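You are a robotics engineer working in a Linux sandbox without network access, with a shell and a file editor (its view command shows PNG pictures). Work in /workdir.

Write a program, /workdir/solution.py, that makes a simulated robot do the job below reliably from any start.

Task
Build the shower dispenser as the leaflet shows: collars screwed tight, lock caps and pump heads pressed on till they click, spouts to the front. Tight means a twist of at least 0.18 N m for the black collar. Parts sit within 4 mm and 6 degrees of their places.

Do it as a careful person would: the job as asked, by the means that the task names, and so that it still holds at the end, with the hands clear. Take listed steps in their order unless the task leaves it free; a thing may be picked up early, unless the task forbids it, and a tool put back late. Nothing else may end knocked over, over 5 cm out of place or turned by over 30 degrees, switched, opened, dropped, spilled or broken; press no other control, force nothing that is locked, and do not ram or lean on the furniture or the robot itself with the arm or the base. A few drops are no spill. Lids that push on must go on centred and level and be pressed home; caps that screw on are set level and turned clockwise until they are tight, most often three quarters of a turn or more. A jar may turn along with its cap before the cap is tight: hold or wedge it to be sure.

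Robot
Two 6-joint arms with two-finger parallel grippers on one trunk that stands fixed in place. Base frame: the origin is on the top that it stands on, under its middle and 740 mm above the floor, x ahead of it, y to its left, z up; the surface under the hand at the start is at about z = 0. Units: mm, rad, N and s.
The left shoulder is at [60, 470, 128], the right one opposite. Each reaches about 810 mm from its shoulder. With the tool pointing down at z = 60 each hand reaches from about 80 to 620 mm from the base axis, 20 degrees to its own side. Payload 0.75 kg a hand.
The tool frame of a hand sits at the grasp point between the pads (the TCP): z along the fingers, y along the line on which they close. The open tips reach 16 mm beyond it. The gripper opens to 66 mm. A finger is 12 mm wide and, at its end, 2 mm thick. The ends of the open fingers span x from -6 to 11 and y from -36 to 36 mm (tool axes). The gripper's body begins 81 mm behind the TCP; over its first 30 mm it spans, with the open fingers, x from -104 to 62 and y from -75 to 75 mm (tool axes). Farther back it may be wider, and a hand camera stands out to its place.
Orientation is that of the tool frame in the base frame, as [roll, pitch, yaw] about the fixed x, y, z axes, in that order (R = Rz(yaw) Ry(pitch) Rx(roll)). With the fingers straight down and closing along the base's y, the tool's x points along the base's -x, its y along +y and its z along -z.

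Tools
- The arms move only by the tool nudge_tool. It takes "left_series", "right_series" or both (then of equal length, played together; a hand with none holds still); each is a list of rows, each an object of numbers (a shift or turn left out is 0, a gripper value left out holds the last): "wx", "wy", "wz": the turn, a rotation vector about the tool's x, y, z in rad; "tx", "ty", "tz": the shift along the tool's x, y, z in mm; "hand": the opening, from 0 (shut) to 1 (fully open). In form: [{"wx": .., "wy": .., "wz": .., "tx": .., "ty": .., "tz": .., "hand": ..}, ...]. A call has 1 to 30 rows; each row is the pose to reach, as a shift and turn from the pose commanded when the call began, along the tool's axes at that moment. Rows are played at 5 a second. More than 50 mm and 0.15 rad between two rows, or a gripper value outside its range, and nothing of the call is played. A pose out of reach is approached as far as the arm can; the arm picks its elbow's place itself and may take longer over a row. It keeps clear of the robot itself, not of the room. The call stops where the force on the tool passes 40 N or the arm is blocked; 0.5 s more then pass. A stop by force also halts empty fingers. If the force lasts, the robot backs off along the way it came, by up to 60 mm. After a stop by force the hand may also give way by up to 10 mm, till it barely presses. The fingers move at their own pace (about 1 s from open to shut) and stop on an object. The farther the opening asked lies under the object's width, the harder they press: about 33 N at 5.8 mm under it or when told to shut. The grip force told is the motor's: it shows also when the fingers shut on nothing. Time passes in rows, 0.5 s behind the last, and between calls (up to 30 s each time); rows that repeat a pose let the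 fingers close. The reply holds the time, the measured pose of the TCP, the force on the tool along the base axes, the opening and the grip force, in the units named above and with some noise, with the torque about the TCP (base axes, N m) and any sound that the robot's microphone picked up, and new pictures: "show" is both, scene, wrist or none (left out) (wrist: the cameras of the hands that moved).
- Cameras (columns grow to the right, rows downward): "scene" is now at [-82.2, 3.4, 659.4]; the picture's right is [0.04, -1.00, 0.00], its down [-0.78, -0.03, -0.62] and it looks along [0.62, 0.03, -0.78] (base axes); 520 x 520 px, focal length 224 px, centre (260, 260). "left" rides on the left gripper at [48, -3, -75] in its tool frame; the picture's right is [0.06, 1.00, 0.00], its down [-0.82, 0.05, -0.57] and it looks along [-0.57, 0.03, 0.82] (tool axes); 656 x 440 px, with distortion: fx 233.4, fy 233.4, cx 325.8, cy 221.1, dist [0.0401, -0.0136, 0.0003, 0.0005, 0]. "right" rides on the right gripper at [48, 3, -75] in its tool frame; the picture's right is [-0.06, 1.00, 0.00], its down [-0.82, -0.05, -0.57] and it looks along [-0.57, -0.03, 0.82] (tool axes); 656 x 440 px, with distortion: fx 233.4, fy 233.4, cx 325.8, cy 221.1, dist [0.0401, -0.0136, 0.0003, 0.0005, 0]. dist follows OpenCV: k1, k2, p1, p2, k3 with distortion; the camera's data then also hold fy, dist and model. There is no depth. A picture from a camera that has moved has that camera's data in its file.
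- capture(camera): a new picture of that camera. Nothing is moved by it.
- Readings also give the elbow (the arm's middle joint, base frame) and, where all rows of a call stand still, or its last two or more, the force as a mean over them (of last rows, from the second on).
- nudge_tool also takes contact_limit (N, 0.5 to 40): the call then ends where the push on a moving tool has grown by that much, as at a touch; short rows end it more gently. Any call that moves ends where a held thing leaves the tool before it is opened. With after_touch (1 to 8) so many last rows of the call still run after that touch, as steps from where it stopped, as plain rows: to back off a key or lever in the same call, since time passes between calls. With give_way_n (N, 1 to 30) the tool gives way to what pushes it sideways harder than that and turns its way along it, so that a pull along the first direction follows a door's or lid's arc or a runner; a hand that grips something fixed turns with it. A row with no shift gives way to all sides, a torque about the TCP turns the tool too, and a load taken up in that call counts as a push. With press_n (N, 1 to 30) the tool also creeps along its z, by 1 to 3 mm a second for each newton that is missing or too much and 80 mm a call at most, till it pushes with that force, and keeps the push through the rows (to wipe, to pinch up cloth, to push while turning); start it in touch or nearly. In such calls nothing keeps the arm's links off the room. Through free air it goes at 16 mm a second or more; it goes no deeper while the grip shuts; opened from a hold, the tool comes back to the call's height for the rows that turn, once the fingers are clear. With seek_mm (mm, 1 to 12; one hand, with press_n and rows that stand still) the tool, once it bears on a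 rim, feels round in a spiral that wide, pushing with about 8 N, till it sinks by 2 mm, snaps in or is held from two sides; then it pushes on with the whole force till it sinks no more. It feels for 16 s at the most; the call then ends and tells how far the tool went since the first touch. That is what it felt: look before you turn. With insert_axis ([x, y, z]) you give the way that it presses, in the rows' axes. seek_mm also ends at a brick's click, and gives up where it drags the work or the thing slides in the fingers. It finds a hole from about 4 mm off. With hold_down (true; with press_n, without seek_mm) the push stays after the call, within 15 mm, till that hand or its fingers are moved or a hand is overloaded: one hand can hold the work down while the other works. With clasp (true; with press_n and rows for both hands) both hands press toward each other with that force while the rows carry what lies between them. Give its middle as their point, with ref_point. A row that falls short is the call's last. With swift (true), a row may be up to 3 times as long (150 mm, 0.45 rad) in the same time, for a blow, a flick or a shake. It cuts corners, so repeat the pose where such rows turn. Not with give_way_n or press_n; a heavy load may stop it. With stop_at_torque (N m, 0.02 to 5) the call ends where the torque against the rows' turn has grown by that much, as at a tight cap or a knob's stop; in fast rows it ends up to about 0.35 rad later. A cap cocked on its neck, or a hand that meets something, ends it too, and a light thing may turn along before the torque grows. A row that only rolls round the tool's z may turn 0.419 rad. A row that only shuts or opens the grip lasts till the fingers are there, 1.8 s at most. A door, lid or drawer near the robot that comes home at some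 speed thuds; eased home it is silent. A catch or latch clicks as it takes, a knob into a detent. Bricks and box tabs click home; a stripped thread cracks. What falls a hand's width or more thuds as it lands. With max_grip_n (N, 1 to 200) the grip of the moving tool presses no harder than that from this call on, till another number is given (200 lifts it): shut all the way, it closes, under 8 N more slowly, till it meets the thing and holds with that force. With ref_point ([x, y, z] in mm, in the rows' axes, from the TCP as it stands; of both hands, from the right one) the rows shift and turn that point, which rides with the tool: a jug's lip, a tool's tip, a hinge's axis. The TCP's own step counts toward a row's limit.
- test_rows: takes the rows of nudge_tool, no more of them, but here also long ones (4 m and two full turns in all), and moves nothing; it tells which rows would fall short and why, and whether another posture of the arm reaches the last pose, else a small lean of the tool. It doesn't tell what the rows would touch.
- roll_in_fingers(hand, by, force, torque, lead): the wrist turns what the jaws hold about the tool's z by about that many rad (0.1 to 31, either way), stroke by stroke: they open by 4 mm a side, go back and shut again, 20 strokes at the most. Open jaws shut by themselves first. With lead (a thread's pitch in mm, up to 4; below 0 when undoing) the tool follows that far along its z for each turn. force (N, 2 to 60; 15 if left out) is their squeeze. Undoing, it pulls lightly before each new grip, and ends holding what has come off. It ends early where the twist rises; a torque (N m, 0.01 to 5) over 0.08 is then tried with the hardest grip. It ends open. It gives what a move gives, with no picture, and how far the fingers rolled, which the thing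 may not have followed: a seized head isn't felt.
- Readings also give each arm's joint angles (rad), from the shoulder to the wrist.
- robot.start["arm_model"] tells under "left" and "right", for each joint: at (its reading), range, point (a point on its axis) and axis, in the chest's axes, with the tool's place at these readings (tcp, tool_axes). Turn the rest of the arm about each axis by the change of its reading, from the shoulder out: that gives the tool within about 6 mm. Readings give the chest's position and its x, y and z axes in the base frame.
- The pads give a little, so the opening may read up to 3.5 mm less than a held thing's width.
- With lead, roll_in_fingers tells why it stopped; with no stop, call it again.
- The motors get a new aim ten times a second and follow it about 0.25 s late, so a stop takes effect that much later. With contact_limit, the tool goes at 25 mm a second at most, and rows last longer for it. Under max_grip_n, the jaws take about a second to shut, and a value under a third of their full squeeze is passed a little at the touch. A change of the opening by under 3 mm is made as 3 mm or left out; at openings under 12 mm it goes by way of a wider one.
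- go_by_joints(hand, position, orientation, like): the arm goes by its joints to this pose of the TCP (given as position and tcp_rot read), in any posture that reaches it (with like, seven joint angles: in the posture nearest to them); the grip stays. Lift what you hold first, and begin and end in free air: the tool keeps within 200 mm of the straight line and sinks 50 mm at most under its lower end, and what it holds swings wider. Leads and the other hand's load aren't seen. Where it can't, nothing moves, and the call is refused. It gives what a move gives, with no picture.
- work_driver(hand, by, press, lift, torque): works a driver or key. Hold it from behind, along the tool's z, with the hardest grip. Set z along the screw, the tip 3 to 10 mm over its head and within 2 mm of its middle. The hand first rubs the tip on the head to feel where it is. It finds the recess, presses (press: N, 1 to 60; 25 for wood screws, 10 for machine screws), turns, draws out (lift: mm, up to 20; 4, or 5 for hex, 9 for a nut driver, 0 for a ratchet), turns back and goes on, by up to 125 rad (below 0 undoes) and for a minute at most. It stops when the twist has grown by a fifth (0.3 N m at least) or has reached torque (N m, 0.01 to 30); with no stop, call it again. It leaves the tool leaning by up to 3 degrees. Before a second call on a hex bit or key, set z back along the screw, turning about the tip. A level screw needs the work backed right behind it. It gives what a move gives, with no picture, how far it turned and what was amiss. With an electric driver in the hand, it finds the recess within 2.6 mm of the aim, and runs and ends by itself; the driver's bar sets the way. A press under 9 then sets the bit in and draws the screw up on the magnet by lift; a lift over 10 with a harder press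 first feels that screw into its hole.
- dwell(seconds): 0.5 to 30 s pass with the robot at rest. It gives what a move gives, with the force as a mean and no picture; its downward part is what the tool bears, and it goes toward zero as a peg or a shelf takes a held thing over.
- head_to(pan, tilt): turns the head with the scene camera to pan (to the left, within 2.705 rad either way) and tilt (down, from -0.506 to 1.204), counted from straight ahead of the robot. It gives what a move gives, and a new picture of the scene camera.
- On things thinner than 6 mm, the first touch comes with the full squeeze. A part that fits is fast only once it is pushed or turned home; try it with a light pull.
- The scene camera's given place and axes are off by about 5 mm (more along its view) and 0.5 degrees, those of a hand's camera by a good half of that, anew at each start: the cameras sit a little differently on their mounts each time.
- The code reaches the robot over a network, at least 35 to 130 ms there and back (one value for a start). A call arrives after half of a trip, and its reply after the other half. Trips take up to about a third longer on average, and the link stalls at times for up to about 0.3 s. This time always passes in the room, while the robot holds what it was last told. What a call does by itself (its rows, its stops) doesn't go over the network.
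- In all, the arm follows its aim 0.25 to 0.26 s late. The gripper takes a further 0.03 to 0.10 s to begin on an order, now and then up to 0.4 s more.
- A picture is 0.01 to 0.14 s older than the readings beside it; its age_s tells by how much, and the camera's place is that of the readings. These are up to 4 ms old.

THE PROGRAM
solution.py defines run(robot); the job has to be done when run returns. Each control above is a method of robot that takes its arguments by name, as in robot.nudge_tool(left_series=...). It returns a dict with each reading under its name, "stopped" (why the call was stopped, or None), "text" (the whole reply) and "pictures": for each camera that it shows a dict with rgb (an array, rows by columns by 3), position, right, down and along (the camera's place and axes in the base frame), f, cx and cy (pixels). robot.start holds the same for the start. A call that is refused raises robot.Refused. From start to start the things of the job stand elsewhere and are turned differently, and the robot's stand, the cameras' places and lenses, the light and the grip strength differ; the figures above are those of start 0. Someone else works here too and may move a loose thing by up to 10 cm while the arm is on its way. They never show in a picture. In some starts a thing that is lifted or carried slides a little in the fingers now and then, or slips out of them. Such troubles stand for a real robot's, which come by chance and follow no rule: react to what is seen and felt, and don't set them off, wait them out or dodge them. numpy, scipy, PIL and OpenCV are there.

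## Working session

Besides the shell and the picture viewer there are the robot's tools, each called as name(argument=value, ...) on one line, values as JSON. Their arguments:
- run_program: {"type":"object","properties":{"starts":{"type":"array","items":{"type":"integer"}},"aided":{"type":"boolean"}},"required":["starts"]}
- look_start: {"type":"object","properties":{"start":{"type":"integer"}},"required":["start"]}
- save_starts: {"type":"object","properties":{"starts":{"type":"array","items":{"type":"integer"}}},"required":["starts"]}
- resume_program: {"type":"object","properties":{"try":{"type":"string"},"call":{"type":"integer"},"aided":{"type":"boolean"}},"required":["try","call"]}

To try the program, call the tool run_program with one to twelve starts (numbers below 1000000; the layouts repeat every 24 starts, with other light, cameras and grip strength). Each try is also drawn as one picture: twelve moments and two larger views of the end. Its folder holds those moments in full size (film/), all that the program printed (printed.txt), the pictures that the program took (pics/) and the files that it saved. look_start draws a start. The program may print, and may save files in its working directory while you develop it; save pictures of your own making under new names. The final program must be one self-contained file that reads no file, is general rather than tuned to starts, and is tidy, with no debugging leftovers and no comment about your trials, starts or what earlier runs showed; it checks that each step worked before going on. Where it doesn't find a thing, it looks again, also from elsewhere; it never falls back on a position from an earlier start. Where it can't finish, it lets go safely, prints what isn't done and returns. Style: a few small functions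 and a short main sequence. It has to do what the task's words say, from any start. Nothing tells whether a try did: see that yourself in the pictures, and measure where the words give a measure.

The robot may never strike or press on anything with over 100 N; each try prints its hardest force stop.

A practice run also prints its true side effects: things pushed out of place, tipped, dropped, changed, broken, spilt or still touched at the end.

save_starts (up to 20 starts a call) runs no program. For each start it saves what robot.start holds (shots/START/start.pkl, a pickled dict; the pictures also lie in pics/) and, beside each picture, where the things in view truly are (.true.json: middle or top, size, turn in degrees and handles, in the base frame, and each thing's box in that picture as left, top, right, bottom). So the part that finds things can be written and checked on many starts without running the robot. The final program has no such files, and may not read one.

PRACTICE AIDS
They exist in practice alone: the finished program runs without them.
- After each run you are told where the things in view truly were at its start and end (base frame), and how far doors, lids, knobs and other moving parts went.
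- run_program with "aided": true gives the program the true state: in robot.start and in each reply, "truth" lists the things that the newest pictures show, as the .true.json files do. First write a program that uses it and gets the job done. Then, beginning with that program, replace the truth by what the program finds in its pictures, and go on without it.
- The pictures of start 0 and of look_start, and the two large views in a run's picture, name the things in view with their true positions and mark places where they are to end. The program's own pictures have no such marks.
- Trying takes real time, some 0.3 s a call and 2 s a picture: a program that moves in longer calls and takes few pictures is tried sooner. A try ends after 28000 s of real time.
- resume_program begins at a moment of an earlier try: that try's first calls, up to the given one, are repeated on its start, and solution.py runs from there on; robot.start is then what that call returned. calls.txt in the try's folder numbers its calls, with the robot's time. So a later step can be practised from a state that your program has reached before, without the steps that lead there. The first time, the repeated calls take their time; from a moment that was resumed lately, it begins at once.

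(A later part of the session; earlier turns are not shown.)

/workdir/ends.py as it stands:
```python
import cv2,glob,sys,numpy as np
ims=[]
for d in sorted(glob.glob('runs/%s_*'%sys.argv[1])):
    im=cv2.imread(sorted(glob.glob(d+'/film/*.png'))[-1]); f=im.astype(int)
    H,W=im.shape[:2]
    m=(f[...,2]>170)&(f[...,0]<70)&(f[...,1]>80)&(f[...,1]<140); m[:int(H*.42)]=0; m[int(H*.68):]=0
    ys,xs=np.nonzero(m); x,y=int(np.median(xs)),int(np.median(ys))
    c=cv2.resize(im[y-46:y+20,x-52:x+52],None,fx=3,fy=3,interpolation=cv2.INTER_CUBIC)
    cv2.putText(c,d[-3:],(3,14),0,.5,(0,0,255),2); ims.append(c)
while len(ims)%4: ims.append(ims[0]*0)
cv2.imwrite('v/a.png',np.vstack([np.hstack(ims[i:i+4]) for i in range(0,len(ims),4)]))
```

run_program(starts=[194,196,197,202,205,206,208,192,199,200,210,215], aided=false)

```text
start 194: the program ran to its end; ended at 1973 s after 1059 calls; force stops 0; side effects: none; picture: runs/034_start194/film.png
truly, at the start (base frame, mm): green dispenser bottle middle [429.0, 227.0, 53.0], turned -21.0 degrees; green name plate middle [319.0, 38.0, 22.0], turned -90.0 degrees; dip tube pump middle [434.0, -444.0, 71.0], turned -90.0 degrees; orange dispenser bottle middle [506.0, 127.0, 53.0], turned 30.0 degrees; orange name plate middle [319.0, 162.0, 22.0], turned -90.0 degrees; dip tube pump middle [434.0, -500.0, 71.0], turned -90.0 degrees; purple dispenser bottle middle [164.0, 26.0, 53.0], turned -82.0 degrees; purple name plate middle [319.0, 100.0, 22.0], turned -90.0 degrees; dip tube pump middle [434.0, -556.0, 71.0], turned -90.0 degrees; lock bar middle [239.0, 90.0, 16.0], turned -90.0 degrees; black collar middle [366.0, -415.0, 9.0], turned -60.0 degrees; pump head middle [216.0, -335.0, 11.0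], turned -74.0 degrees; black collar middle [367.0, -473.0, 9.0], turned -81.0 degrees; pump head middle [193.0, -490.0, 11.0], turned -107.0 degrees; black collar middle [350.0, -567.0, 9.0], turned -67.0 degrees; pump head middle [254.0, -593.0, 11.0], turned 6.0 degrees
truly, at the end (base frame, mm): green dispenser bottle middle [334.0, -119.0, 59.0], turned -90.0 degrees; green name plate middle [300.0, -120.0, 24.0], turned -90.0 degrees; orange dispenser bottle middle [335.0, -199.0, 59.0], turned -1.0 degrees; orange name plate middle [300.0, -199.0, 24.0], turned -89.0 degrees; purple dispenser bottle middle [335.0, -279.0, 59.0], turned -90.0 degrees; purple name plate middle [300.0, -280.0, 24.0], turned -90.0 degrees; dip tube pump middle [335.0, -279.0, 82.0], turned -87.0 degrees; lock bar middle [334.0, -199.0, 91.0], turned -90.0 degrees; black collar middle [334.0, -119.0, 109.0], turned -68.0 degrees; pump head middle [323.0, -119.0, 148.0], turned -90.0 degrees; black collar middle [335.0, -199.0, 109.0], turned -47.0 degrees; pump head middle [324.0, -199.0, 146.0], turned -89.0 degrees; black collar middle [335.0, -279.0, 109.0], turned -20.0 degrees; pump head middle [323.0, -278.0, 147.0], turned -91.0 degrees; red lock cap middle [334.0, -72.0, 104.0], turned -137.0 degrees; red lock cap middle [334.0, -328.0, 104.0], turned -159.0 degrees

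start 196: the program ran to its end; ended at 2019 s after 1096 calls; force stops 0; side effects: none; picture: runs/034_start196/film.png
truly, at the start (base frame, mm): green dispenser bottle middle [151.0, -8.0, 53.0], turned 54.0 degrees; green name plate middle [319.0, 88.0, 22.0], turned -90.0 degrees; dip tube pump middle [434.0, -394.0, 71.0], turned -90.0 degrees; orange dispenser bottle middle [455.0, -75.0, 53.0], turned -62.0 degrees; orange name plate middle [319.0, 212.0, 22.0], turned -90.0 degrees; dip tube pump middle [434.0, -450.0, 71.0], turned -90.0 degrees; purple dispenser bottle middle [390.0, 108.0, 53.0], turned -115.0 degrees; purple name plate middle [319.0, 150.0, 22.0], turned -90.0 degrees; dip tube pump middle [434.0, -506.0, 71.0], turned -90.0 degrees; lock bar middle [239.0, 140.0, 16.0], turned -90.0 degrees; black collar middle [361.0, -350.0, 9.0], turned -92.0 degrees; pump head middle [267.0, -402.0, 11.0], turned -90.0 degrees; black collar middle [340.0, -453.0, 9.0], turned -89.0 degrees; pump head middle [150.0, -369.0, 11.0], turned -124.0 degrees; black collar middle [311.0, -524.0, 9.0], turned -88.0 degrees; pump head middle [292.0, -459.0, 11.0], turned 0.0 degrees
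truly, at the end (base frame, mm): green dispenser bottle middle [333.0, -70.0, 59.0], turned 0.0 degrees; green name plate middle [300.0, -71.0, 24.0], turned -90.0 degrees; orange dispenser bottle middle [334.0, -150.0, 59.0], turned -91.0 degrees; orange name plate middle [300.0, -150.0, 24.0], turned -89.0 degrees; purple dispenser bottle middle [335.0, -230.0, 59.0], turned -180.0 degrees; purple name plate middle [300.0, -230.0, 24.0], turned -89.0 degrees; dip tube pump middle [334.0, -230.0, 82.0], turned -46.0 degrees; lock bar middle [334.0, -150.0, 91.0], turned -90.0 degrees; black collar middle [333.0, -70.0, 109.0], turned -46.0 degrees; pump head middle [323.0, -70.0, 146.0], turned -90.0 degrees; black collar middle [334.0, -150.0, 109.0], turned -52.0 degrees; pump head middle [323.0, -150.0, 147.0], turned -89.0 degrees; black collar middle [335.0, -230.0, 109.0], turned -4.0 degrees; pump head middle [324.0, -229.0, 148.0], turned -91.0 degrees; red lock cap middle [334.0, -22.0, 104.0], turned -39.0 degrees; red lock cap middle [334.0, -278.0, 104.0], turned 40.0 degrees

start 197: the program ran to its end; ended at 1929 s after 1097 calls; force stops 0; side effects: none; picture: runs/034_start197/film.png
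truly, at the start (base frame, mm): green dispenser bottle middle [89.0, -63.0, 53.0], turned -141.0 degrees; green name plate middle [219.0, 188.0, 22.0], turned -90.0 degrees; dip tube pump middle [334.0, -294.0, 71.0], turned -90.0 degrees; orange dispenser bottle middle [292.0, 398.0, 53.0], turned 157.0 degrees; orange name plate middle [219.0, 312.0, 22.0], turned -90.0 degrees; dip tube pump middle [334.0, -350.0, 71.0], turned -90.0 degrees; purple dispenser bottle middle [292.0, 228.0, 53.0], turned -68.0 degrees; purple name plate middle [219.0, 250.0, 22.0], turned -90.0 degrees; dip tube pump middle [334.0, -406.0, 71.0], turned -90.0 degrees; lock bar middle [139.0, 240.0, 16.0], turned -90.0 degrees; black collar middle [261.0, -253.0, 9.0], turned -88.0 degrees; pump head middle [188.0, -294.0, 11.0], turned -51.0 degrees; black collar middle [271.0, -310.0, 9.0], turned -101.0 degrees; pump head middle [37.0, -273.0, 11.0], turned -103.0 degrees; black collar middle [269.0, -414.0, 9.0], turned -106.0 degrees; pump head middle [193.0, -429.0, 11.0], turned -94.0 degrees
truly, at the end (base frame, mm): green dispenser bottle middle [233.0, 30.0, 59.0], turned -180.0 degrees; green name plate middle [199.0, 30.0, 24.0], turned -90.0 degrees; dip tube pump middle [234.0, 30.0, 82.0], turned -59.0 degrees; orange dispenser bottle middle [235.0, -51.0, 59.0], turned 90.0 degrees; orange name plate middle [200.0, -50.0, 24.0], turned -90.0 degrees; dip tube pump middle [235.0, -51.0, 82.0], turned -45.0 degrees; purple dispenser bottle middle [234.0, -131.0, 59.0], turned -90.0 degrees; purple name plate middle [199.0, -129.0, 24.0], turned -89.0 degrees; lock bar middle [234.0, -50.0, 91.0], turned -90.0 degrees; black collar middle [233.0, 30.0, 109.0],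 turned -55.0 degrees; pump head middle [223.0, 30.0, 146.0], turned -90.0 degrees; black collar middle [235.0, -51.0, 109.0], turned -87.0 degrees; pump head middle [224.0, -51.0, 146.0], turned -89.0 degrees; black collar middle [234.0, -131.0, 109.0], turned -60.0 degrees; pump head middle [223.0, -130.0, 147.0], turned -90.0 degrees; red lock cap middle [234.0, -178.0, 104.0], turned -100.0 degrees

start 202: the program ran to its end; ended at 2667 s after 1184 calls; force stops 0; side effects: none; picture: runs/034_start202/film.png
truly, at the start (base frame, mm): green dispenser bottle middle [480.0, 370.0, 53.0], turned 90.0 degrees; green name plate middle [319.0, 138.0, 22.0], turned -90.0 degrees; dip tube pump middle [434.0, -344.0, 71.0], turned -90.0 degrees; orange dispenser bottle middle [188.0, -11.0, 53.0], turned 91.0 degrees; orange name plate middle [319.0, 262.0, 22.0], turned -90.0 degrees; dip tube pump middle [434.0, -400.0, 71.0], turned -90.0 degrees; purple dispenser bottle middle [438.0, 273.0, 53.0], turned 22.0 degrees; purple name plate middle [319.0, 200.0, 22.0], turned -90.0 degrees; dip tube pump middle [434.0, -456.0, 71.0], turned -90.0 degrees; lock bar middle [239.0, 190.0, 16.0], turned -90.0 degrees; black collar middle [320.0, -359.0, 9.0], turned -58.0 degrees; pump head middle [124.0, -245.0, 11.0], turned -93.0 degrees; black collar middle [377.0, -365.0, 9.0], turned -96.0 degrees; pump head middle [330.0, -288.0, 11.0], turned -101.0 degrees; black collar middle [342.0, -439.0, 9.0], turned -117.0 degrees; pump head middle [211.0, -404.0, 11.0], turned -75.0 degrees
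truly, at the end (base frame, mm): green dispenser bottle middle [334.0, -19.0, 59.0], turned 0.0 degrees; green name plate middle [300.0, -21.0, 24.0], turned -90.0 degrees; orange dispenser bottle middle [334.0, -99.0, 59.0], turned 89.0 degrees; orange name plate middle [300.0, -99.0, 24.0], turned -89.0 degrees; purple dispenser bottle middle [334.0, -180.0, 59.0], turned -2.0 degrees; purple name plate middle [300.0, -179.0, 24.0], turned -90.0 degrees; dip tube pump middle [334.0, -180.0, 82.0], turned -20.0 degrees; lock bar middle [334.0, -100.0, 91.0], turned -90.0 degrees; black collar middle [334.0, -19.0, 109.0], turned -42.0 degrees; pump head middle [323.0, -19.0, 147.0], turned -90.0 degrees; black collar middle [334.0, -99.0, 109.0], turned -63.0 degrees; black collar middle [334.0, -180.0, 109.0], turned -101.0 degrees; pump head middle [322.0, -100.0, 146.0], turned -89.0 degrees; red lock cap middle [334.0, -228.0, 104.0], turned -105.0 degrees; red lock cap middle [334.0, 28.0, 104.0], turned -129.0 degrees
Not done: the right arm did not get there: it is out of reach. Still to be fitted: 1 x pump head

start 205: the program ran to its end; ended at 1796 s after 1019 calls; force stops 0; side effects: none; picture: runs/034_start205/film.png
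truly, at the start (base frame, mm): green dispenser bottle middle [446.0, 400.0, 53.0], turned -45.0 degrees; green name plate middle [319.0, 188.0, 22.0], turned -90.0 degrees; dip tube pump middle [434.0, -294.0, 71.0], turned -90.0 degrees; orange dispenser bottle middle [67.0, 157.0, 53.0], turned 95.0 degrees; orange name plate middle [319.0, 312.0, 22.0], turned -90.0 degrees; dip tube pump middle [434.0, -350.0, 71.0], turned -90.0 degrees; purple dispenser bottle middle [419.0, 134.0, 53.0], turned 68.0 degrees; purple name plate middle [319.0, 250.0, 22.0], turned -90.0 degrees; dip tube pump middle [434.0, -406.0, 71.0], turned -90.0 degrees; lock bar middle [239.0, 240.0, 16.0], turned -90.0 degrees; black collar middle [345.0, -301.0, 9.0], turned -84.0 degrees; pump head middle [159.0, -278.0, 11.0], turned -114.0 degrees; black collar middle [338.0, -379.0, 9.0], turned 108.0 degrees; pump head middle [253.0, -289.0, 11.0], turned -111.0 degrees; black collar middle [345.0, -479.0, 9.0], turned -171.0 degrees; pump head middle [218.0, -389.0, 11.0], turned -123.0 degrees
truly, at the end (base frame, mm): green dispenser bottle middle [333.0, 30.0, 59.0], turned -90.0 degrees; green name plate middle [300.0, 29.0, 24.0], turned -89.0 degrees; dip tube pump middle [334.0, 30.0, 82.0], turned -62.0 degrees; orange dispenser bottle middle [334.0, -50.0, 59.0], turned 89.0 degrees; orange name plate middle [300.0, -49.0, 24.0], turned -90.0 degrees; dip tube pump middle [333.0, -51.0, 82.0], turned -48.0 degrees; purple dispenser bottle middle [334.0, -130.0, 59.0], turned 89.0 degrees; purple name plate middle [300.0, -130.0, 24.0], turned -90.0 degrees; lock bar middle [333.0, -50.0, 91.0], turned -90.0 degrees; black collar middle [333.0, 30.0, 109.0], turned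 -62.0 degrees; pump head middle [322.0, -51.0, 146.0], turned -89.0 degrees; black collar middle [334.0, -50.0, 109.0], turned 126.0 degrees; pump head middle [323.0, 30.0, 147.0], turned -89.0 degrees; black collar middle [334.0, -130.0, 109.0], turned -125.0 degrees; pump head middle [323.0, -131.0, 146.0], turned -90.0 degrees; red lock cap middle [334.0, 78.0, 104.0], turned -156.0 degrees

start 206: the program ran to its end; ended at 2068 s after 1181 calls; force stops 0; side effects: none; picture: runs/034_start206/film.png
truly, at the start (base frame, mm): green dispenser bottle middle [415.0, 217.0, 53.0], turned 91.0 degrees; green name plate middle [319.0, 88.0, 22.0], turned -90.0 degrees; dip tube pump middle [434.0, -394.0, 71.0], turned -90.0 degrees; orange dispenser bottle middle [545.0, 219.0, 53.0], turned -134.0 degrees; orange name plate middle [319.0, 212.0, 22.0], turned -90.0 degrees; dip tube pump middle [434.0, -450.0, 71.0], turned -90.0 degrees; purple dispenser bottle middle [491.0, -7.0, 53.0], turned -2.0 degrees; purple name plate middle [319.0, 150.0, 22.0], turned -90.0 degrees; dip tube pump middle [434.0, -506.0, 71.0], turned -90.0 degrees; lock bar middle [239.0, 140.0, 16.0], turned -90.0 degrees; black collar middle [344.0, -347.0, 9.0], turned 49.0 degrees; pump head middle [261.0, -349.0, 11.0], turned 106.0 degrees; black collar middle [330.0, -439.0, 9.0], turned -78.0 degrees; pump head middle [163.0, -384.0, 11.0], turned 20.0 degrees; black collar middle [334.0, -557.0, 9.0], turned -67.0 degrees; pump head middle [249.0, -417.0, 11.0], turned -98.0 degrees
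truly, at the end (base frame, mm): green dispenser bottle middle [335.0, -70.0, 59.0], turned 89.0 degrees; green name plate middle [300.0, -70.0, 24.0], turned -91.0 degrees; orange dispenser bottle middle [334.0, -150.0, 59.0], turned 179.0 degrees; orange name plate middle [300.0, -150.0, 24.0], turned -89.0 degrees; purple dispenser bottle middle [334.0, -230.0, 59.0], turned -1.0 degrees; purple name plate middle [300.0, -231.0, 24.0], turned -89.0 degrees; lock bar middle [333.0, -150.0, 91.0], turned -90.0 degrees; black collar middle [335.0, -70.0, 109.0], turned 52.0 degrees; pump head middle [324.0, -71.0, 146.0], turned -88.0 degrees; black collar middle [334.0, -150.0, 109.0], turned -49.0 degrees; pump head middle [324.0, -230.0, 147.0], turned -90.0 degrees; black collar middle [334.0, -230.0, 109.0], turned 0.0 degrees; pump head middle [324.0, -150.0, 147.0], turned -89.0 degrees; red lock cap middle [334.0, -22.0, 104.0], turned -87.0 degrees; red lock cap middle [334.0, -278.0, 104.0], turned -127.0 degrees

start 208: the program ran to its end; ended at 1933 s after 1084 calls; force stops 0; side effects: none; picture: runs/034_start208/film.png
truly, at the start (base frame, mm): green dispenser bottle middle [441.0, 230.0, 53.0], turned 79.0 degrees; green name plate middle [319.0, 188.0, 22.0], turned -90.0 degrees; dip tube pump middle [434.0, -294.0, 71.0], turned -90.0 degrees; orange dispenser bottle middle [211.0, -27.0, 53.0], turned 95.0 degrees; orange name plate middle [319.0, 312.0, 22.0], turned -90.0 degrees; dip tube pump middle [434.0, -350.0, 71.0], turned -90.0 degrees; purple dispenser bottle middle [505.0, 367.0, 53.0], turned 166.0 degrees; purple name plate middle [319.0, 250.0, 22.0], turned -90.0 degrees; dip tube pump middle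 [434.0, -406.0, 71.0], turned -90.0 degrees; lock bar middle [239.0, 240.0, 16.0], turned -90.0 degrees; black collar middle [314.0, -281.0, 9.0], turned -96.0 degrees; pump head middle [132.0, -251.0, 11.0], turned -43.0 degrees; black collar middle [368.0, -348.0, 9.0], turned -86.0 degrees; pump head middle [131.0, -352.0, 11.0], turned -91.0 degrees; black collar middle [355.0, -420.0, 9.0], turned -113.0 degrees; pump head middle [197.0, -368.0, 11.0], turned -65.0 degrees
truly, at the end (base frame, mm): green dispenser bottle middle [334.0, 30.0, 59.0], turned 89.0 degrees; green name plate middle [299.0, 30.0, 24.0], turned -90.0 degrees; orange dispenser bottle middle [334.0, -50.0, 59.0], turned 89.0 degrees; orange name plate middle [300.0, -51.0, 24.0], turned -89.0 degrees; dip tube pump middle [334.0, -50.0, 82.0], turned -48.0 degrees; purple dispenser bottle middle [335.0, -130.0, 59.0], turned 90.0 degrees; purple name plate middle [300.0, -131.0, 24.0], turned -89.0 degrees; dip tube pump middle [334.0, -130.0, 82.0], turned -46.0 degrees; lock bar middle [334.0, -51.0, 91.0], turned -90.0 degrees; black collar middle [334.0, 30.0, 109.0], turned -75.0 degrees; pump head middle [322.0, 31.0, 147.0], turned -91.0 degrees; black collar middle [334.0, -50.0, 109.0], turned -41.0 degrees; pump head middle [323.0, -130.0, 147.0], turned -90.0 degrees; black collar middle [335.0, -130.0, 109.0], turned -76.0 degrees; pump head middle [323.0, -50.0, 146.0], turned -90.0 degrees; red lock cap middle [334.0, -178.0, 104.0], turned -137.0 degrees

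start 192: the program ran to its end; ended at 1868 s after 1085 calls; force stops 0; side effects: none; picture: runs/034_start192/film.png
truly, at the start (base frame, mm): green dispenser bottle middle [473.0, 272.0, 53.0], turned -88.0 degrees; green name plate middle [319.0, 238.0, 22.0], turned -90.0 degrees; dip tube pump middle [434.0, -244.0, 71.0], turned -90.0 degrees; orange dispenser bottle middle [445.0, -16.0, 53.0], turned -125.0 degrees; orange name plate middle [319.0, 362.0, 22.0], turned -90.0 degrees; dip tube pump middle [434.0, -300.0, 71.0], turned -90.0 degrees; purple dispenser bottle middle [465.0, 151.0, 53.0], turned -81.0 degrees; purple name plate middle [319.0, 300.0, 22.0], turned -90.0 degrees; dip tube pump middle [434.0, -356.0, 71.0], turned -90.0 degrees; lock bar middle [239.0, 291.0, 16.0], turned -92.0 degrees; black collar middle [349.0, -251.0, 9.0], turned -113.0 degrees; pump head middle [147.0, -109.0, 11.0], turned -54.0 degrees; black collar middle [343.0, -326.0, 9.0], turned -87.0 degrees; pump head middle [162.0, -169.0, 11.0], turned -74.0 degrees; black collar middle [331.0, -413.0, 9.0], turned -141.0 degrees; pump head middle [127.0, -353.0, 11.0], turned -145.0 degrees
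truly, at the end (base frame, mm): green dispenser bottle middle [335.0, 81.0, 59.0], turned -90.0 degrees; green name plate middle [300.0, 79.0, 24.0], turned -90.0 degrees; dip tube pump middle [334.0, 81.0, 82.0], turned -67.0 degrees; orange dispenser bottle middle [333.0, 0.0, 59.0], turned -90.0 degrees; orange name plate middle [300.0, -1.0, 24.0], turned -89.0 degrees; dip tube pump middle [333.0, -1.0, 82.0], turned -49.0 degrees; purple dispenser bottle middle [333.0, -80.0, 59.0], turned -90.0 degrees; purple name plate middle [300.0, -80.0, 24.0], turned -89.0 degrees; dip tube pump middle [334.0, -80.0, 82.0], turned -46.0 degrees; lock bar middle [334.0, 0.0, 91.0], turned -90.0 degrees; black collar middle [335.0, 81.0, 109.0], turned -96.0 degrees; pump head middle [323.0, 81.0, 146.0], turned -92.0 degrees; black collar middle [333.0, -1.0, 109.0], turned -70.0 degrees; pump head middle [322.0, -1.0, 147.0], turned -91.0 degrees; black collar middle [333.0, -80.0, 109.0], turned -92.0 degrees; pump head middle [323.0, -80.0, 147.0], turned -90.0 degrees

start 199: the program ran to its end; ended at 2054 s after 1101 calls; force stops 0; side effects: none; picture: runs/034_start199/film.png
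truly, at the start (base frame, mm): green dispenser bottle middle [535.0, 378.0, 53.0], turned -57.0 degrees; green name plate middle [319.0, 288.0, 22.0], turned -90.0 degrees; dip tube pump middle [434.0, -194.0, 71.0], turned -90.0 degrees; orange dispenser bottle middle [399.0, 251.0, 53.0], turned -103.0 degrees; orange name plate middle [319.0, 412.0, 22.0], turned -90.0 degrees; dip tube pump middle [434.0, -250.0, 71.0], turned -90.0 degrees; purple dispenser bottle middle [63.0, 201.0, 53.0], turned -12.0 degrees; purple name plate middle [319.0, 350.0, 22.0], turned -90.0 degrees; dip tube pump middle [434.0, -306.0, 71.0], turned -90.0 degrees; lock bar middle [239.0, 340.0, 16.0], turned -90.0 degrees; black collar middle [256.0, -136.0, 9.0], turned -62.0 degrees; pump head middle [328.0, -242.0, 11.0], turned -162.0 degrees; black collar middle [352.0, -182.0, 9.0], turned -73.0 degrees; pump head middle [244.0, -236.0, 11.0], turned -67.0 degrees; black collar middle [379.0, -355.0, 9.0], turned -77.0 degrees; pump head middle [303.0, -332.0, 11.0], turned -51.0 degrees
truly, at the end (base frame, mm): green dispenser bottle middle [333.0, 130.0, 59.0], turned -90.0 degrees; green name plate middle [299.0, 129.0, 24.0], turned -91.0 degrees; dip tube pump middle [334.0, 130.0, 82.0], turned -62.0 degrees; orange dispenser bottle middle [334.0, 49.0, 59.0], turned -90.0 degrees; orange name plate middle [300.0, 49.0, 24.0], turned -90.0 degrees; dip tube pump middle [335.0, 50.0, 82.0], turned -60.0 degrees; purple dispenser bottle middle [334.0, -30.0, 59.0], turned -1.0 degrees; purple name plate middle [299.0, -30.0, 24.0], turned -90.0 degrees; dip tube pump middle [333.0, -30.0, 82.0], turned -101.0 degrees; lock bar middle [335.0, 50.0, 91.0], turned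 -90.0 degrees; black collar middle [333.0, 130.0, 109.0], turned -87.0 degrees; pump head middle [324.0, 50.0, 146.0], turned -90.0 degrees; black collar middle [334.0, 49.0, 109.0], turned -57.0 degrees; pump head middle [323.0, 130.0, 146.0], turned -91.0 degrees; black collar middle [334.0, -30.0, 109.0], turned -47.0 degrees; pump head middle [323.0, -30.0, 147.0], turned -90.0 degrees

start 200: the program ran to its end; ended at 2093 s after 1126 calls; force stops 0; side effects: none; picture: runs/034_start200/film.png
truly, at the start (base frame, mm): green dispenser bottle middle [474.0, 285.0, 53.0], turned 26.0 degrees; green name plate middle [319.0, 288.0, 22.0], turned -90.0 degrees; dip tube pump middle [434.0, -194.0, 71.0], turned -90.0 degrees; orange dispenser bottle middle [438.0, 200.0, 53.0], turned 131.0 degrees; orange name plate middle [319.0, 412.0, 22.0], turned -90.0 degrees; dip tube pump middle [434.0, -250.0, 71.0], turned -90.0 degrees; purple dispenser bottle middle [527.0, 480.0, 53.0], turned -22.0 degrees; purple name plate middle [319.0, 350.0, 22.0], turned -90.0 degrees; dip tube pump middle [434.0, -306.0, 71.0], turned -90.0 degrees; lock bar middle [236.0, 340.0, 16.0], turned -91.0 degrees; black collar middle [367.0, -142.0, 9.0], turned -38.0 degrees; pump head middle [153.0, -83.0, 11.0], turned -128.0 degrees; black collar middle [344.0, -201.0, 9.0], turned -111.0 degrees; pump head middle [171.0, -179.0, 11.0], turned -108.0 degrees; black collar middle [346.0, -369.0, 9.0], turned -122.0 degrees; pump head middle [199.0, -239.0, 11.0], turned 125.0 degrees
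truly, at the end (base frame, mm): green dispenser bottle middle [333.0, 131.0, 59.0], turned 0.0 degrees; green name plate middle [300.0, 129.0, 24.0], turned -90.0 degrees; orange dispenser bottle middle [334.0, 50.0, 59.0], turned 89.0 degrees; orange name plate middle [300.0, 49.0, 24.0], turned -90.0 degrees; purple dispenser bottle middle [334.0, -29.0, 59.0], turned -90.0 degrees; purple name plate middle [299.0, -30.0, 24.0], turned -89.0 degrees; lock bar middle [333.0, 50.0, 91.0], turned -90.0 degrees; black collar middle [333.0, 131.0, 109.0], turned -17.0 degrees; pump head middle [322.0, 51.0, 146.0], turned -91.0 degrees; black collar middle [334.0, 50.0, 109.0], turned -113.0 degrees; pump head middle [323.0, 131.0, 147.0], turned -91.0 degrees; black collar middle [334.0, -29.0, 109.0], turned -100.0 degrees; pump head middle [322.0, -29.0, 147.0], turned -90.0 degrees; red lock cap middle [334.0, 178.0, 104.0], turned -10.0 degrees; red lock cap middle [334.0, -78.0, 104.0], turned 119.0 degrees

start 210: the program ran to its end; ended at 1996 s after 1082 calls; force stops 0; side effects: none; picture: runs/034_start210/film.png
truly, at the start (base frame, mm): green dispenser bottle middle [462.0, 29.0, 53.0], turned -165.0 degrees; green name plate middle [319.0, 238.0, 22.0], turned -90.0 degrees; dip tube pump middle [434.0, -244.0, 71.0], turned -90.0 degrees; orange dispenser bottle middle [406.0, 334.0, 53.0], turned 146.0 degrees; orange name plate middle [319.0, 362.0, 22.0], turned -90.0 degrees; dip tube pump middle [434.0, -300.0, 71.0], turned -90.0 degrees; purple dispenser bottle middle [393.0, 479.0, 53.0], turned 66.0 degrees; purple name plate middle [319.0, 300.0, 22.0], turned -90.0 degrees; dip tube pump middle [434.0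, -356.0, 71.0], turned -90.0 degrees; lock bar middle [239.0, 290.0, 16.0], turned -90.0 degrees; black collar middle [330.0, -202.0, 9.0], turned -92.0 degrees; pump head middle [174.0, -194.0, 11.0], turned -121.0 degrees; black collar middle [277.0, -185.0, 9.0], turned -121.0 degrees; pump head middle [212.0, -290.0, 11.0], turned -84.0 degrees; black collar middle [372.0, -290.0, 9.0], turned -110.0 degrees; pump head middle [234.0, -372.0, 11.0], turned -121.0 degrees
truly, at the end (base frame, mm): green dispenser bottle middle [334.0, 80.0, 59.0], turned 179.0 degrees; green name plate middle [299.0, 80.0, 24.0], turned -90.0 degrees; dip tube pump middle [334.0, 80.0, 82.0], turned -69.0 degrees; orange dispenser bottle middle [334.0, 1.0, 59.0], turned 90.0 degrees; orange name plate middle [299.0, -1.0, 24.0], turned -89.0 degrees; dip tube pump middle [333.0, 0.0, 82.0], turned -60.0 degrees; purple dispenser bottle middle [334.0, -80.0, 59.0], turned -1.0 degrees; purple name plate middle [299.0, -79.0, 24.0], turned -90.0 degrees; dip tube pump middle [334.0, -80.0, 82.0], turned -55.0 degrees; lock bar middle [335.0, 0.0, 91.0], turned -90.0 degrees; black collar middle [334.0, 1.0, 109.0], turned -112.0 degrees; pump head middle [323.0, 79.0, 147.0], turned -90.0 degrees; black collar middle [334.0, 80.0, 109.0], turned -132.0 degrees; pump head middle [323.0, 0.0, 147.0], turned -90.0 degrees; black collar middle [334.0, -80.0, 109.0], turned -64.0 degrees; pump head middle [323.0, -80.0, 146.0], turned -90.0 degrees

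start 215: the program ran to its end; ended at 1897 s after 1068 calls; force stops 0; side effects: none; picture: runs/034_start215/film.png
truly, at the start (base frame, mm): green dispenser bottle middle [386.0, 193.0, 53.0], turned -172.0 degrees; green name plate middle [319.0, 188.0, 22.0], turned -90.0 degrees; dip tube pump middle [434.0, -294.0, 71.0], turned -90.0 degrees; orange dispenser bottle middle [504.0, 379.0, 53.0], turned -58.0 degrees; orange name plate middle [319.0, 312.0, 22.0], turned -90.0 degrees; dip tube pump middle [434.0, -350.0, 71.0], turned -90.0 degrees; purple dispenser bottle middle [402.0, 338.0, 53.0], turned 156.0 degrees; purple name plate middle [319.0, 250.0, 22.0], turned -90.0 degrees; dip tube pump middle [434.0, -406.0, 71.0], turned -90.0 degrees; lock bar middle [239.0, 240.0, 16.0], turned -90.0 degrees; black collar middle [415.0, -230.0, 9.0], turned -67.0 degrees; pump head middle [124.0, -254.0, 11.0], turned -76.0 degrees; black collar middle [361.0, -347.0, 9.0], turned -107.0 degrees; pump head middle [215.0, -299.0, 11.0], turned -90.0 degrees; black collar middle [326.0, -460.0, 9.0], turned -71.0 degrees; pump head middle [261.0, -393.0, 11.0], turned -81.0 degrees
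truly, at the end (base frame, mm): green dispenser bottle middle [334.0, 31.0, 59.0], turned 179.0 degrees; green name plate middle [300.0, 30.0, 24.0], turned -90.0 degrees; dip tube pump middle [334.0, 30.0, 82.0], turned -60.0 degrees; orange dispenser bottle middle [333.0, -50.0, 59.0], turned -90.0 degrees; orange name plate middle [300.0, -50.0, 24.0], turned -90.0 degrees; dip tube pump middle [334.0, -51.0, 82.0], turned -50.0 degrees; purple dispenser bottle middle [334.0, -130.0, 59.0], turned 89.0 degrees; purple name plate middle [300.0, -130.0, 24.0], turned -90.0 degrees; dip tube pump middle [335.0, -129.0, 82.0], turned -59.0 degrees; lock bar middle [333.0, -50.0, 91.0], turned -90.0 degrees; black collar middle [334.0, 31.0, 109.0], turned 57.0 degrees; pump head middle [323.0, -51.0, 146.0], turned -90.0 degrees; black collar middle [333.0, -50.0, 109.0], turned -75.0 degrees; pump head middle [323.0, 30.0, 146.0], turned -91.0 degrees; black collar middle [334.0, -130.0, 109.0], turned -20.0 degrees; pump head middle [324.0, -130.0, 146.0], turned -90.0 degrees
```

```bash
cd /workdir && python3 ends.py 034; ls runs/034_start202 runs/034_start202/film; cat runs/034_start202/printed.txt; tail -n 130 runs/034_start202/calls.txt | cut -c1-170
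```

```text
runs/034_start202:
calls.txt
film
film.png
pics
printed.txt
solution.py

runs/034_start202/film:
00_0s.png
01_90s.png
02_151s.png
03_299s.png
04_467s.png
05_790s.png
06_972s.png
07_1329s.png
08_1637s.png
09_2130s.png
10_2400s.png
11_2667s.png
Not done: the right arm did not get there: it is out of reach. Still to be fitted: 1 x pump head
1055 1964.0 s nudge_tool
1056 1965.3 s nudge_tool
1057 1966.5 s nudge_tool
1058 1967.7 s nudge_tool
1059 1968.9 s nudge_tool
1060 1969.8 s nudge_tool
1061 1970.6 s nudge_tool
1062 1972.1 s nudge_tool
1063 1973.1 s nudge_tool
1064 1975.7 s nudge_tool
1065 1976.9 s nudge_tool
1066 1977.6 s nudge_tool
1067 2007.7 s test_rows
1068 2007.8 s test_rows
1069 2009.0 s test_rows
1070 2009.2 s test_rows
1071 2016.8 s test_rows
1072 2018.1 s test_rows
1073 2048.2 s test_rows
1074 2056.9 s test_rows
1075 2088.5 s nudge_tool
1076 2095.2 s nudge_tool
1077 2097.6 s nudge_tool
1078 2098.4 s nudge_tool
1079 2103.4 s nudge_tool
1080 2104.2 s nudge_tool
1081 2109.4 s nudge_tool
1082 2111.8 s nudge_tool
1083 2112.5 s nudge_tool
1084 2117.5 s nudge_tool
1085 2118.3 s nudge_tool
1086 2127.3 s nudge_tool
1087 2128.7 s nudge_tool
1088 2130.3 s head_to
1089 2160.3 s test_rows
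1090 2161.3 s test_rows
1091 2165.3 s test_rows
1092 2165.8 s test_rows
1093 2167.0 s test_rows
1094 2167.3 s test_rows
1095 2203.8 s nudge_tool
1096 2205.6 s nudge_tool
1097 2206.4 s nudge_tool
1098 2211.3 s nudge_tool
1099 2212.1 s nudge_tool
1100 2217.1 s nudge_tool
1101 2219.7 s nudge_tool
1102 2220.5 s nudge_tool
1103 2226.2 s nudge_tool
1104 2226.9 s nudge_tool
1105 2235.9 s nudge_tool
1106 2236.6 s nudge_tool
1107 2238.0 s head_to
1108 2274.6 s nudge_tool
1109 2277.0 s nudge_tool
1110 2277.7 s nudge_tool
1111 2282.7 s nudge_tool
1112 2283.5 s nudge_tool
1113 2288.6 s nudge_tool
1114 2291.2 s nudge_tool
1115 2291.9 s nudge_tool
1116 2297.0 s nudge_tool
1117 2297.7 s test_rows
1118 2327.7 s test_rows
1119 2328.8 s test_rows
1120 2332.6 s test_rows
1121 2333.1 s test_rows
1122 2333.6 s test_rows
1123 2334.4 s test_rows
1124 2334.9 s test_rows
1125 2335.2 s test_rows
1126 2366.6 s nudge_tool
1127 2367.3 s nudge_tool
1128 2372.8 s nudge_tool
1129 2373.5 s nudge_tool
1130 2378.7 s nudge_tool
1131 2381.3 s nudge_tool
1132 2382.1 s nudge_tool
1133 2387.1 s nudge_tool
1134 2387.8 s nudge_tool
1135 2397.4 s nudge_tool
1136 2398.6 s nudge_tool
1137 2399.9 s head_to
1138 2429.9 s test_rows
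1139 2430.1 s test_rows
1140 2430.2 s test_rows
1141 2430.3 s test_rows
1142 2430.4 s test_rows
1143 2430.5 s test_rows
1144 2430.8 s test_rows
1145 2437.6 s nudge_tool
1146 2442.4 s nudge_tool
1147 2443.2 s nudge_tool
1148 2447.9 s nudge_tool
1149 2448.7 s nudge_tool
1150 2452.2 s nudge_tool
1151 2453.0 s go_by_joints
1152 2483.2 s test_rows
1153 2483.3 s test_rows
1154 2483.4 s test_rows
1155 2483.5 s test_rows
1156 2486.0 s nudge_tool
1157 2486.8 s nudge_tool
1158 2491.6 s nudge_tool
1159 2492.3 s nudge_tool
1160 2495.6 s nudge_tool
1161 2496.4 s go_by_joints
1162 2526.5 s test_rows
1163 2528.9 s nudge_tool
1164 2529.7 s nudge_tool
1165 2534.5 s nudge_tool
1166 2535.3 s nudge_tool
1167 2538.3 s nudge_tool
1168 2539.1 s go_by_joints
1169 2571.4 s nudge_tool
1170 2572.2 s nudge_tool
1171 2576.7 s nudge_tool
1172 2577.4 s nudge_tool
1173 2580.7 s nudge_tool
1174 2581.5 s go_by_joints
1175 2614.0 s nudge_tool
1176 2614.8 s nudge_tool
1177 2619.6 s nudge_tool
1178 2620.4 s nudge_tool
1179 2623.3 s nudge_tool
1180 2624.0 s go_by_joints
1181 2655.1 s nudge_tool
1182 2655.9 s go_by_joints
1183 2662.7 s nudge_tool
1184 2666.9 s nudge_tool
```

View /workdir/runs/034_start202/film.png

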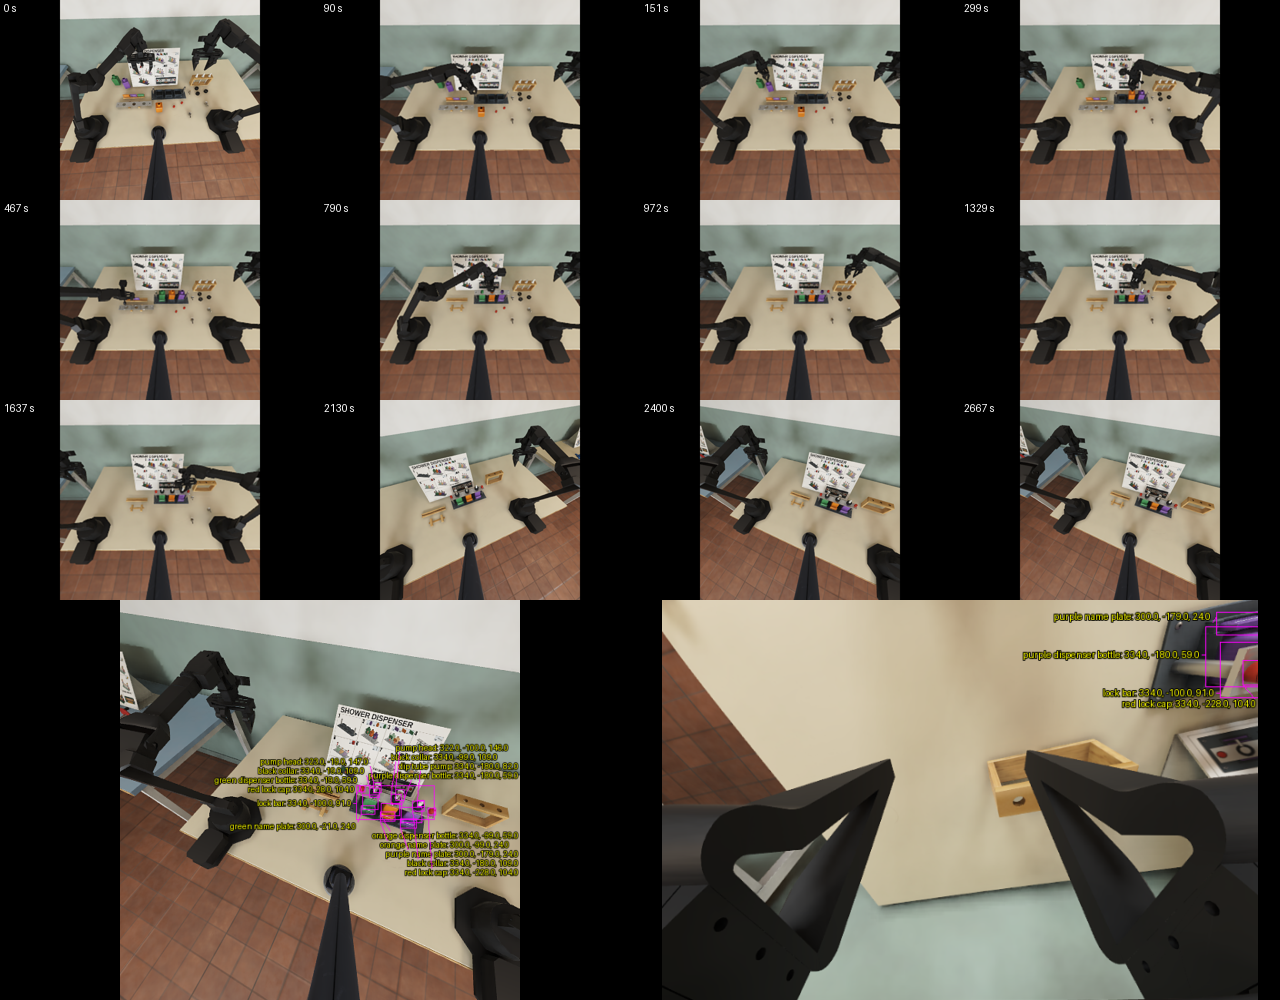

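```bash
cd /workdir && ls runs/034_start202/pics | grep png | tail -n 60 | tr '\n' ' '; cat seq.py; grep -n "" runs/034_start202/calls.txt | sed -n 985,1056p | awk '{print $2,$4}' | tr '\n' ';'
```

```text
456_right.png 466_right.png 468_right.png 476_right.png 479_right.png 483_right.png 491_right.png 493_right.png 499_right.png 501_right.png 507_right.png 519_right.png 524_right.png 536_right.png 538_right.png 546_right.png 548_right.png 552_right.png 563_right.png 577_right.png 579_right.png 586_right.png 588_right.png 593_right.png 610_right.png 621_right.png 623_right.png 625_right.png 635_right.png 638_right.png 643_right.png 648_right.png 653_right.png 662_right.png 664_right.png 749_right.png 750_right.png 751_right.png 754_right.png 760_right.png 763_right.png 768_right.png 771_right.png 774_right.png 781_right.png 783_right.png 865_right.png 866_right.png 867_right.png 871_right.png 880_right.png 882_right.png 887_right.png 895_right.png 906_right.png 908_right.png 993_right.png 994_right.png 995_right.png 997_right.png import sys,cv2,glob,json,numpy as np
d=sys.argv[1]; cols=int(sys.argv[2]); ims=[]
for n in sys.argv[3:]:
    f=glob.glob(f'runs/{d}/pics/{int(n):03d}_*.png')[0]; im=cv2.imread(f); j=json.load(open(f[:-3]+'json'))
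    im=im[130:350,110:430] if 'scene' in f else cv2.resize(im[::-1,::-1],(320,220),interpolation=cv2.INTER_AREA)
    im=im.copy(); cv2.putText(im,'%s %s'%(n,np.round(j['position']).astype(int)),(3,13),0,.42,(0,0,255),1); ims.append(im)
while len(ims)%cols: ims.append(ims[0]*0)
cv2.imwrite('v/a.png',np.vstack([np.hstack(ims[i:i+cols]) for i in range(0,len(ims),cols)]))
1849.8 nudge_tool;1850.6 nudge_tool;1852.2 nudge_tool;1853.4 nudge_tool;1854.6 nudge_tool;1855.8 nudge_tool;1857.9 nudge_tool;1859.1 nudge_tool;1859.9 nudge_tool;1861.4 nudge_tool;1862.6 nudge_tool;1863.8 nudge_tool;1864.5 nudge_tool;1867.2 nudge_tool;1868.6 nudge_tool;1869.8 nudge_tool;1870.9 nudge_tool;1872.1 nudge_tool;1873.0 nudge_tool;1873.8 nudge_tool;1875.2 nudge_tool;1876.2 nudge_tool;1878.8 nudge_tool;1880.0 nudge_tool;1880.7 nudge_tool;1881.2 test_rows;1887.9 nudge_tool;1889.7 nudge_tool;1890.4 nudge_tool;1893.0 test_rows;1894.2 nudge_tool;1896.0 nudge_tool;1897.1 nudge_tool;1898.3 nudge_tool;1900.3 nudge_tool;1901.3 nudge_tool;1902.8 nudge_tool;1903.6 nudge_tool;1910.7 nudge_tool;1912.1 nudge_tool;1912.8 nudge_tool;1914.5 nudge_tool;1915.7 nudge_tool;1916.8 nudge_tool;1918.0 nudge_tool;1918.8 nudge_tool;1920.5 nudge_tool;1921.6 nudge_tool;1923.0 nudge_tool;1924.2 nudge_tool;1926.3 nudge_tool;1927.5 nudge_tool;1928.3 nudge_tool;1929.9 nudge_tool;1931.1 nudge_tool;1932.3 nudge_tool;1933.1 nudge_tool;1934.7 nudge_tool;1935.9 nudge_tool;1938.1 nudge_tool;1939.2 nudge_tool;1940.0 nudge_tool;1941.6 nudge_tool;1942.4 nudge_tool;1944.1 nudge_tool;1945.3 nudge_tool;1946.4 nudge_tool;1953.0 nudge_tool;1959.6 nudge_tool;1962.6 nudge_tool;1964.0 nudge_tool;1965.3 nudge_tool;
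```

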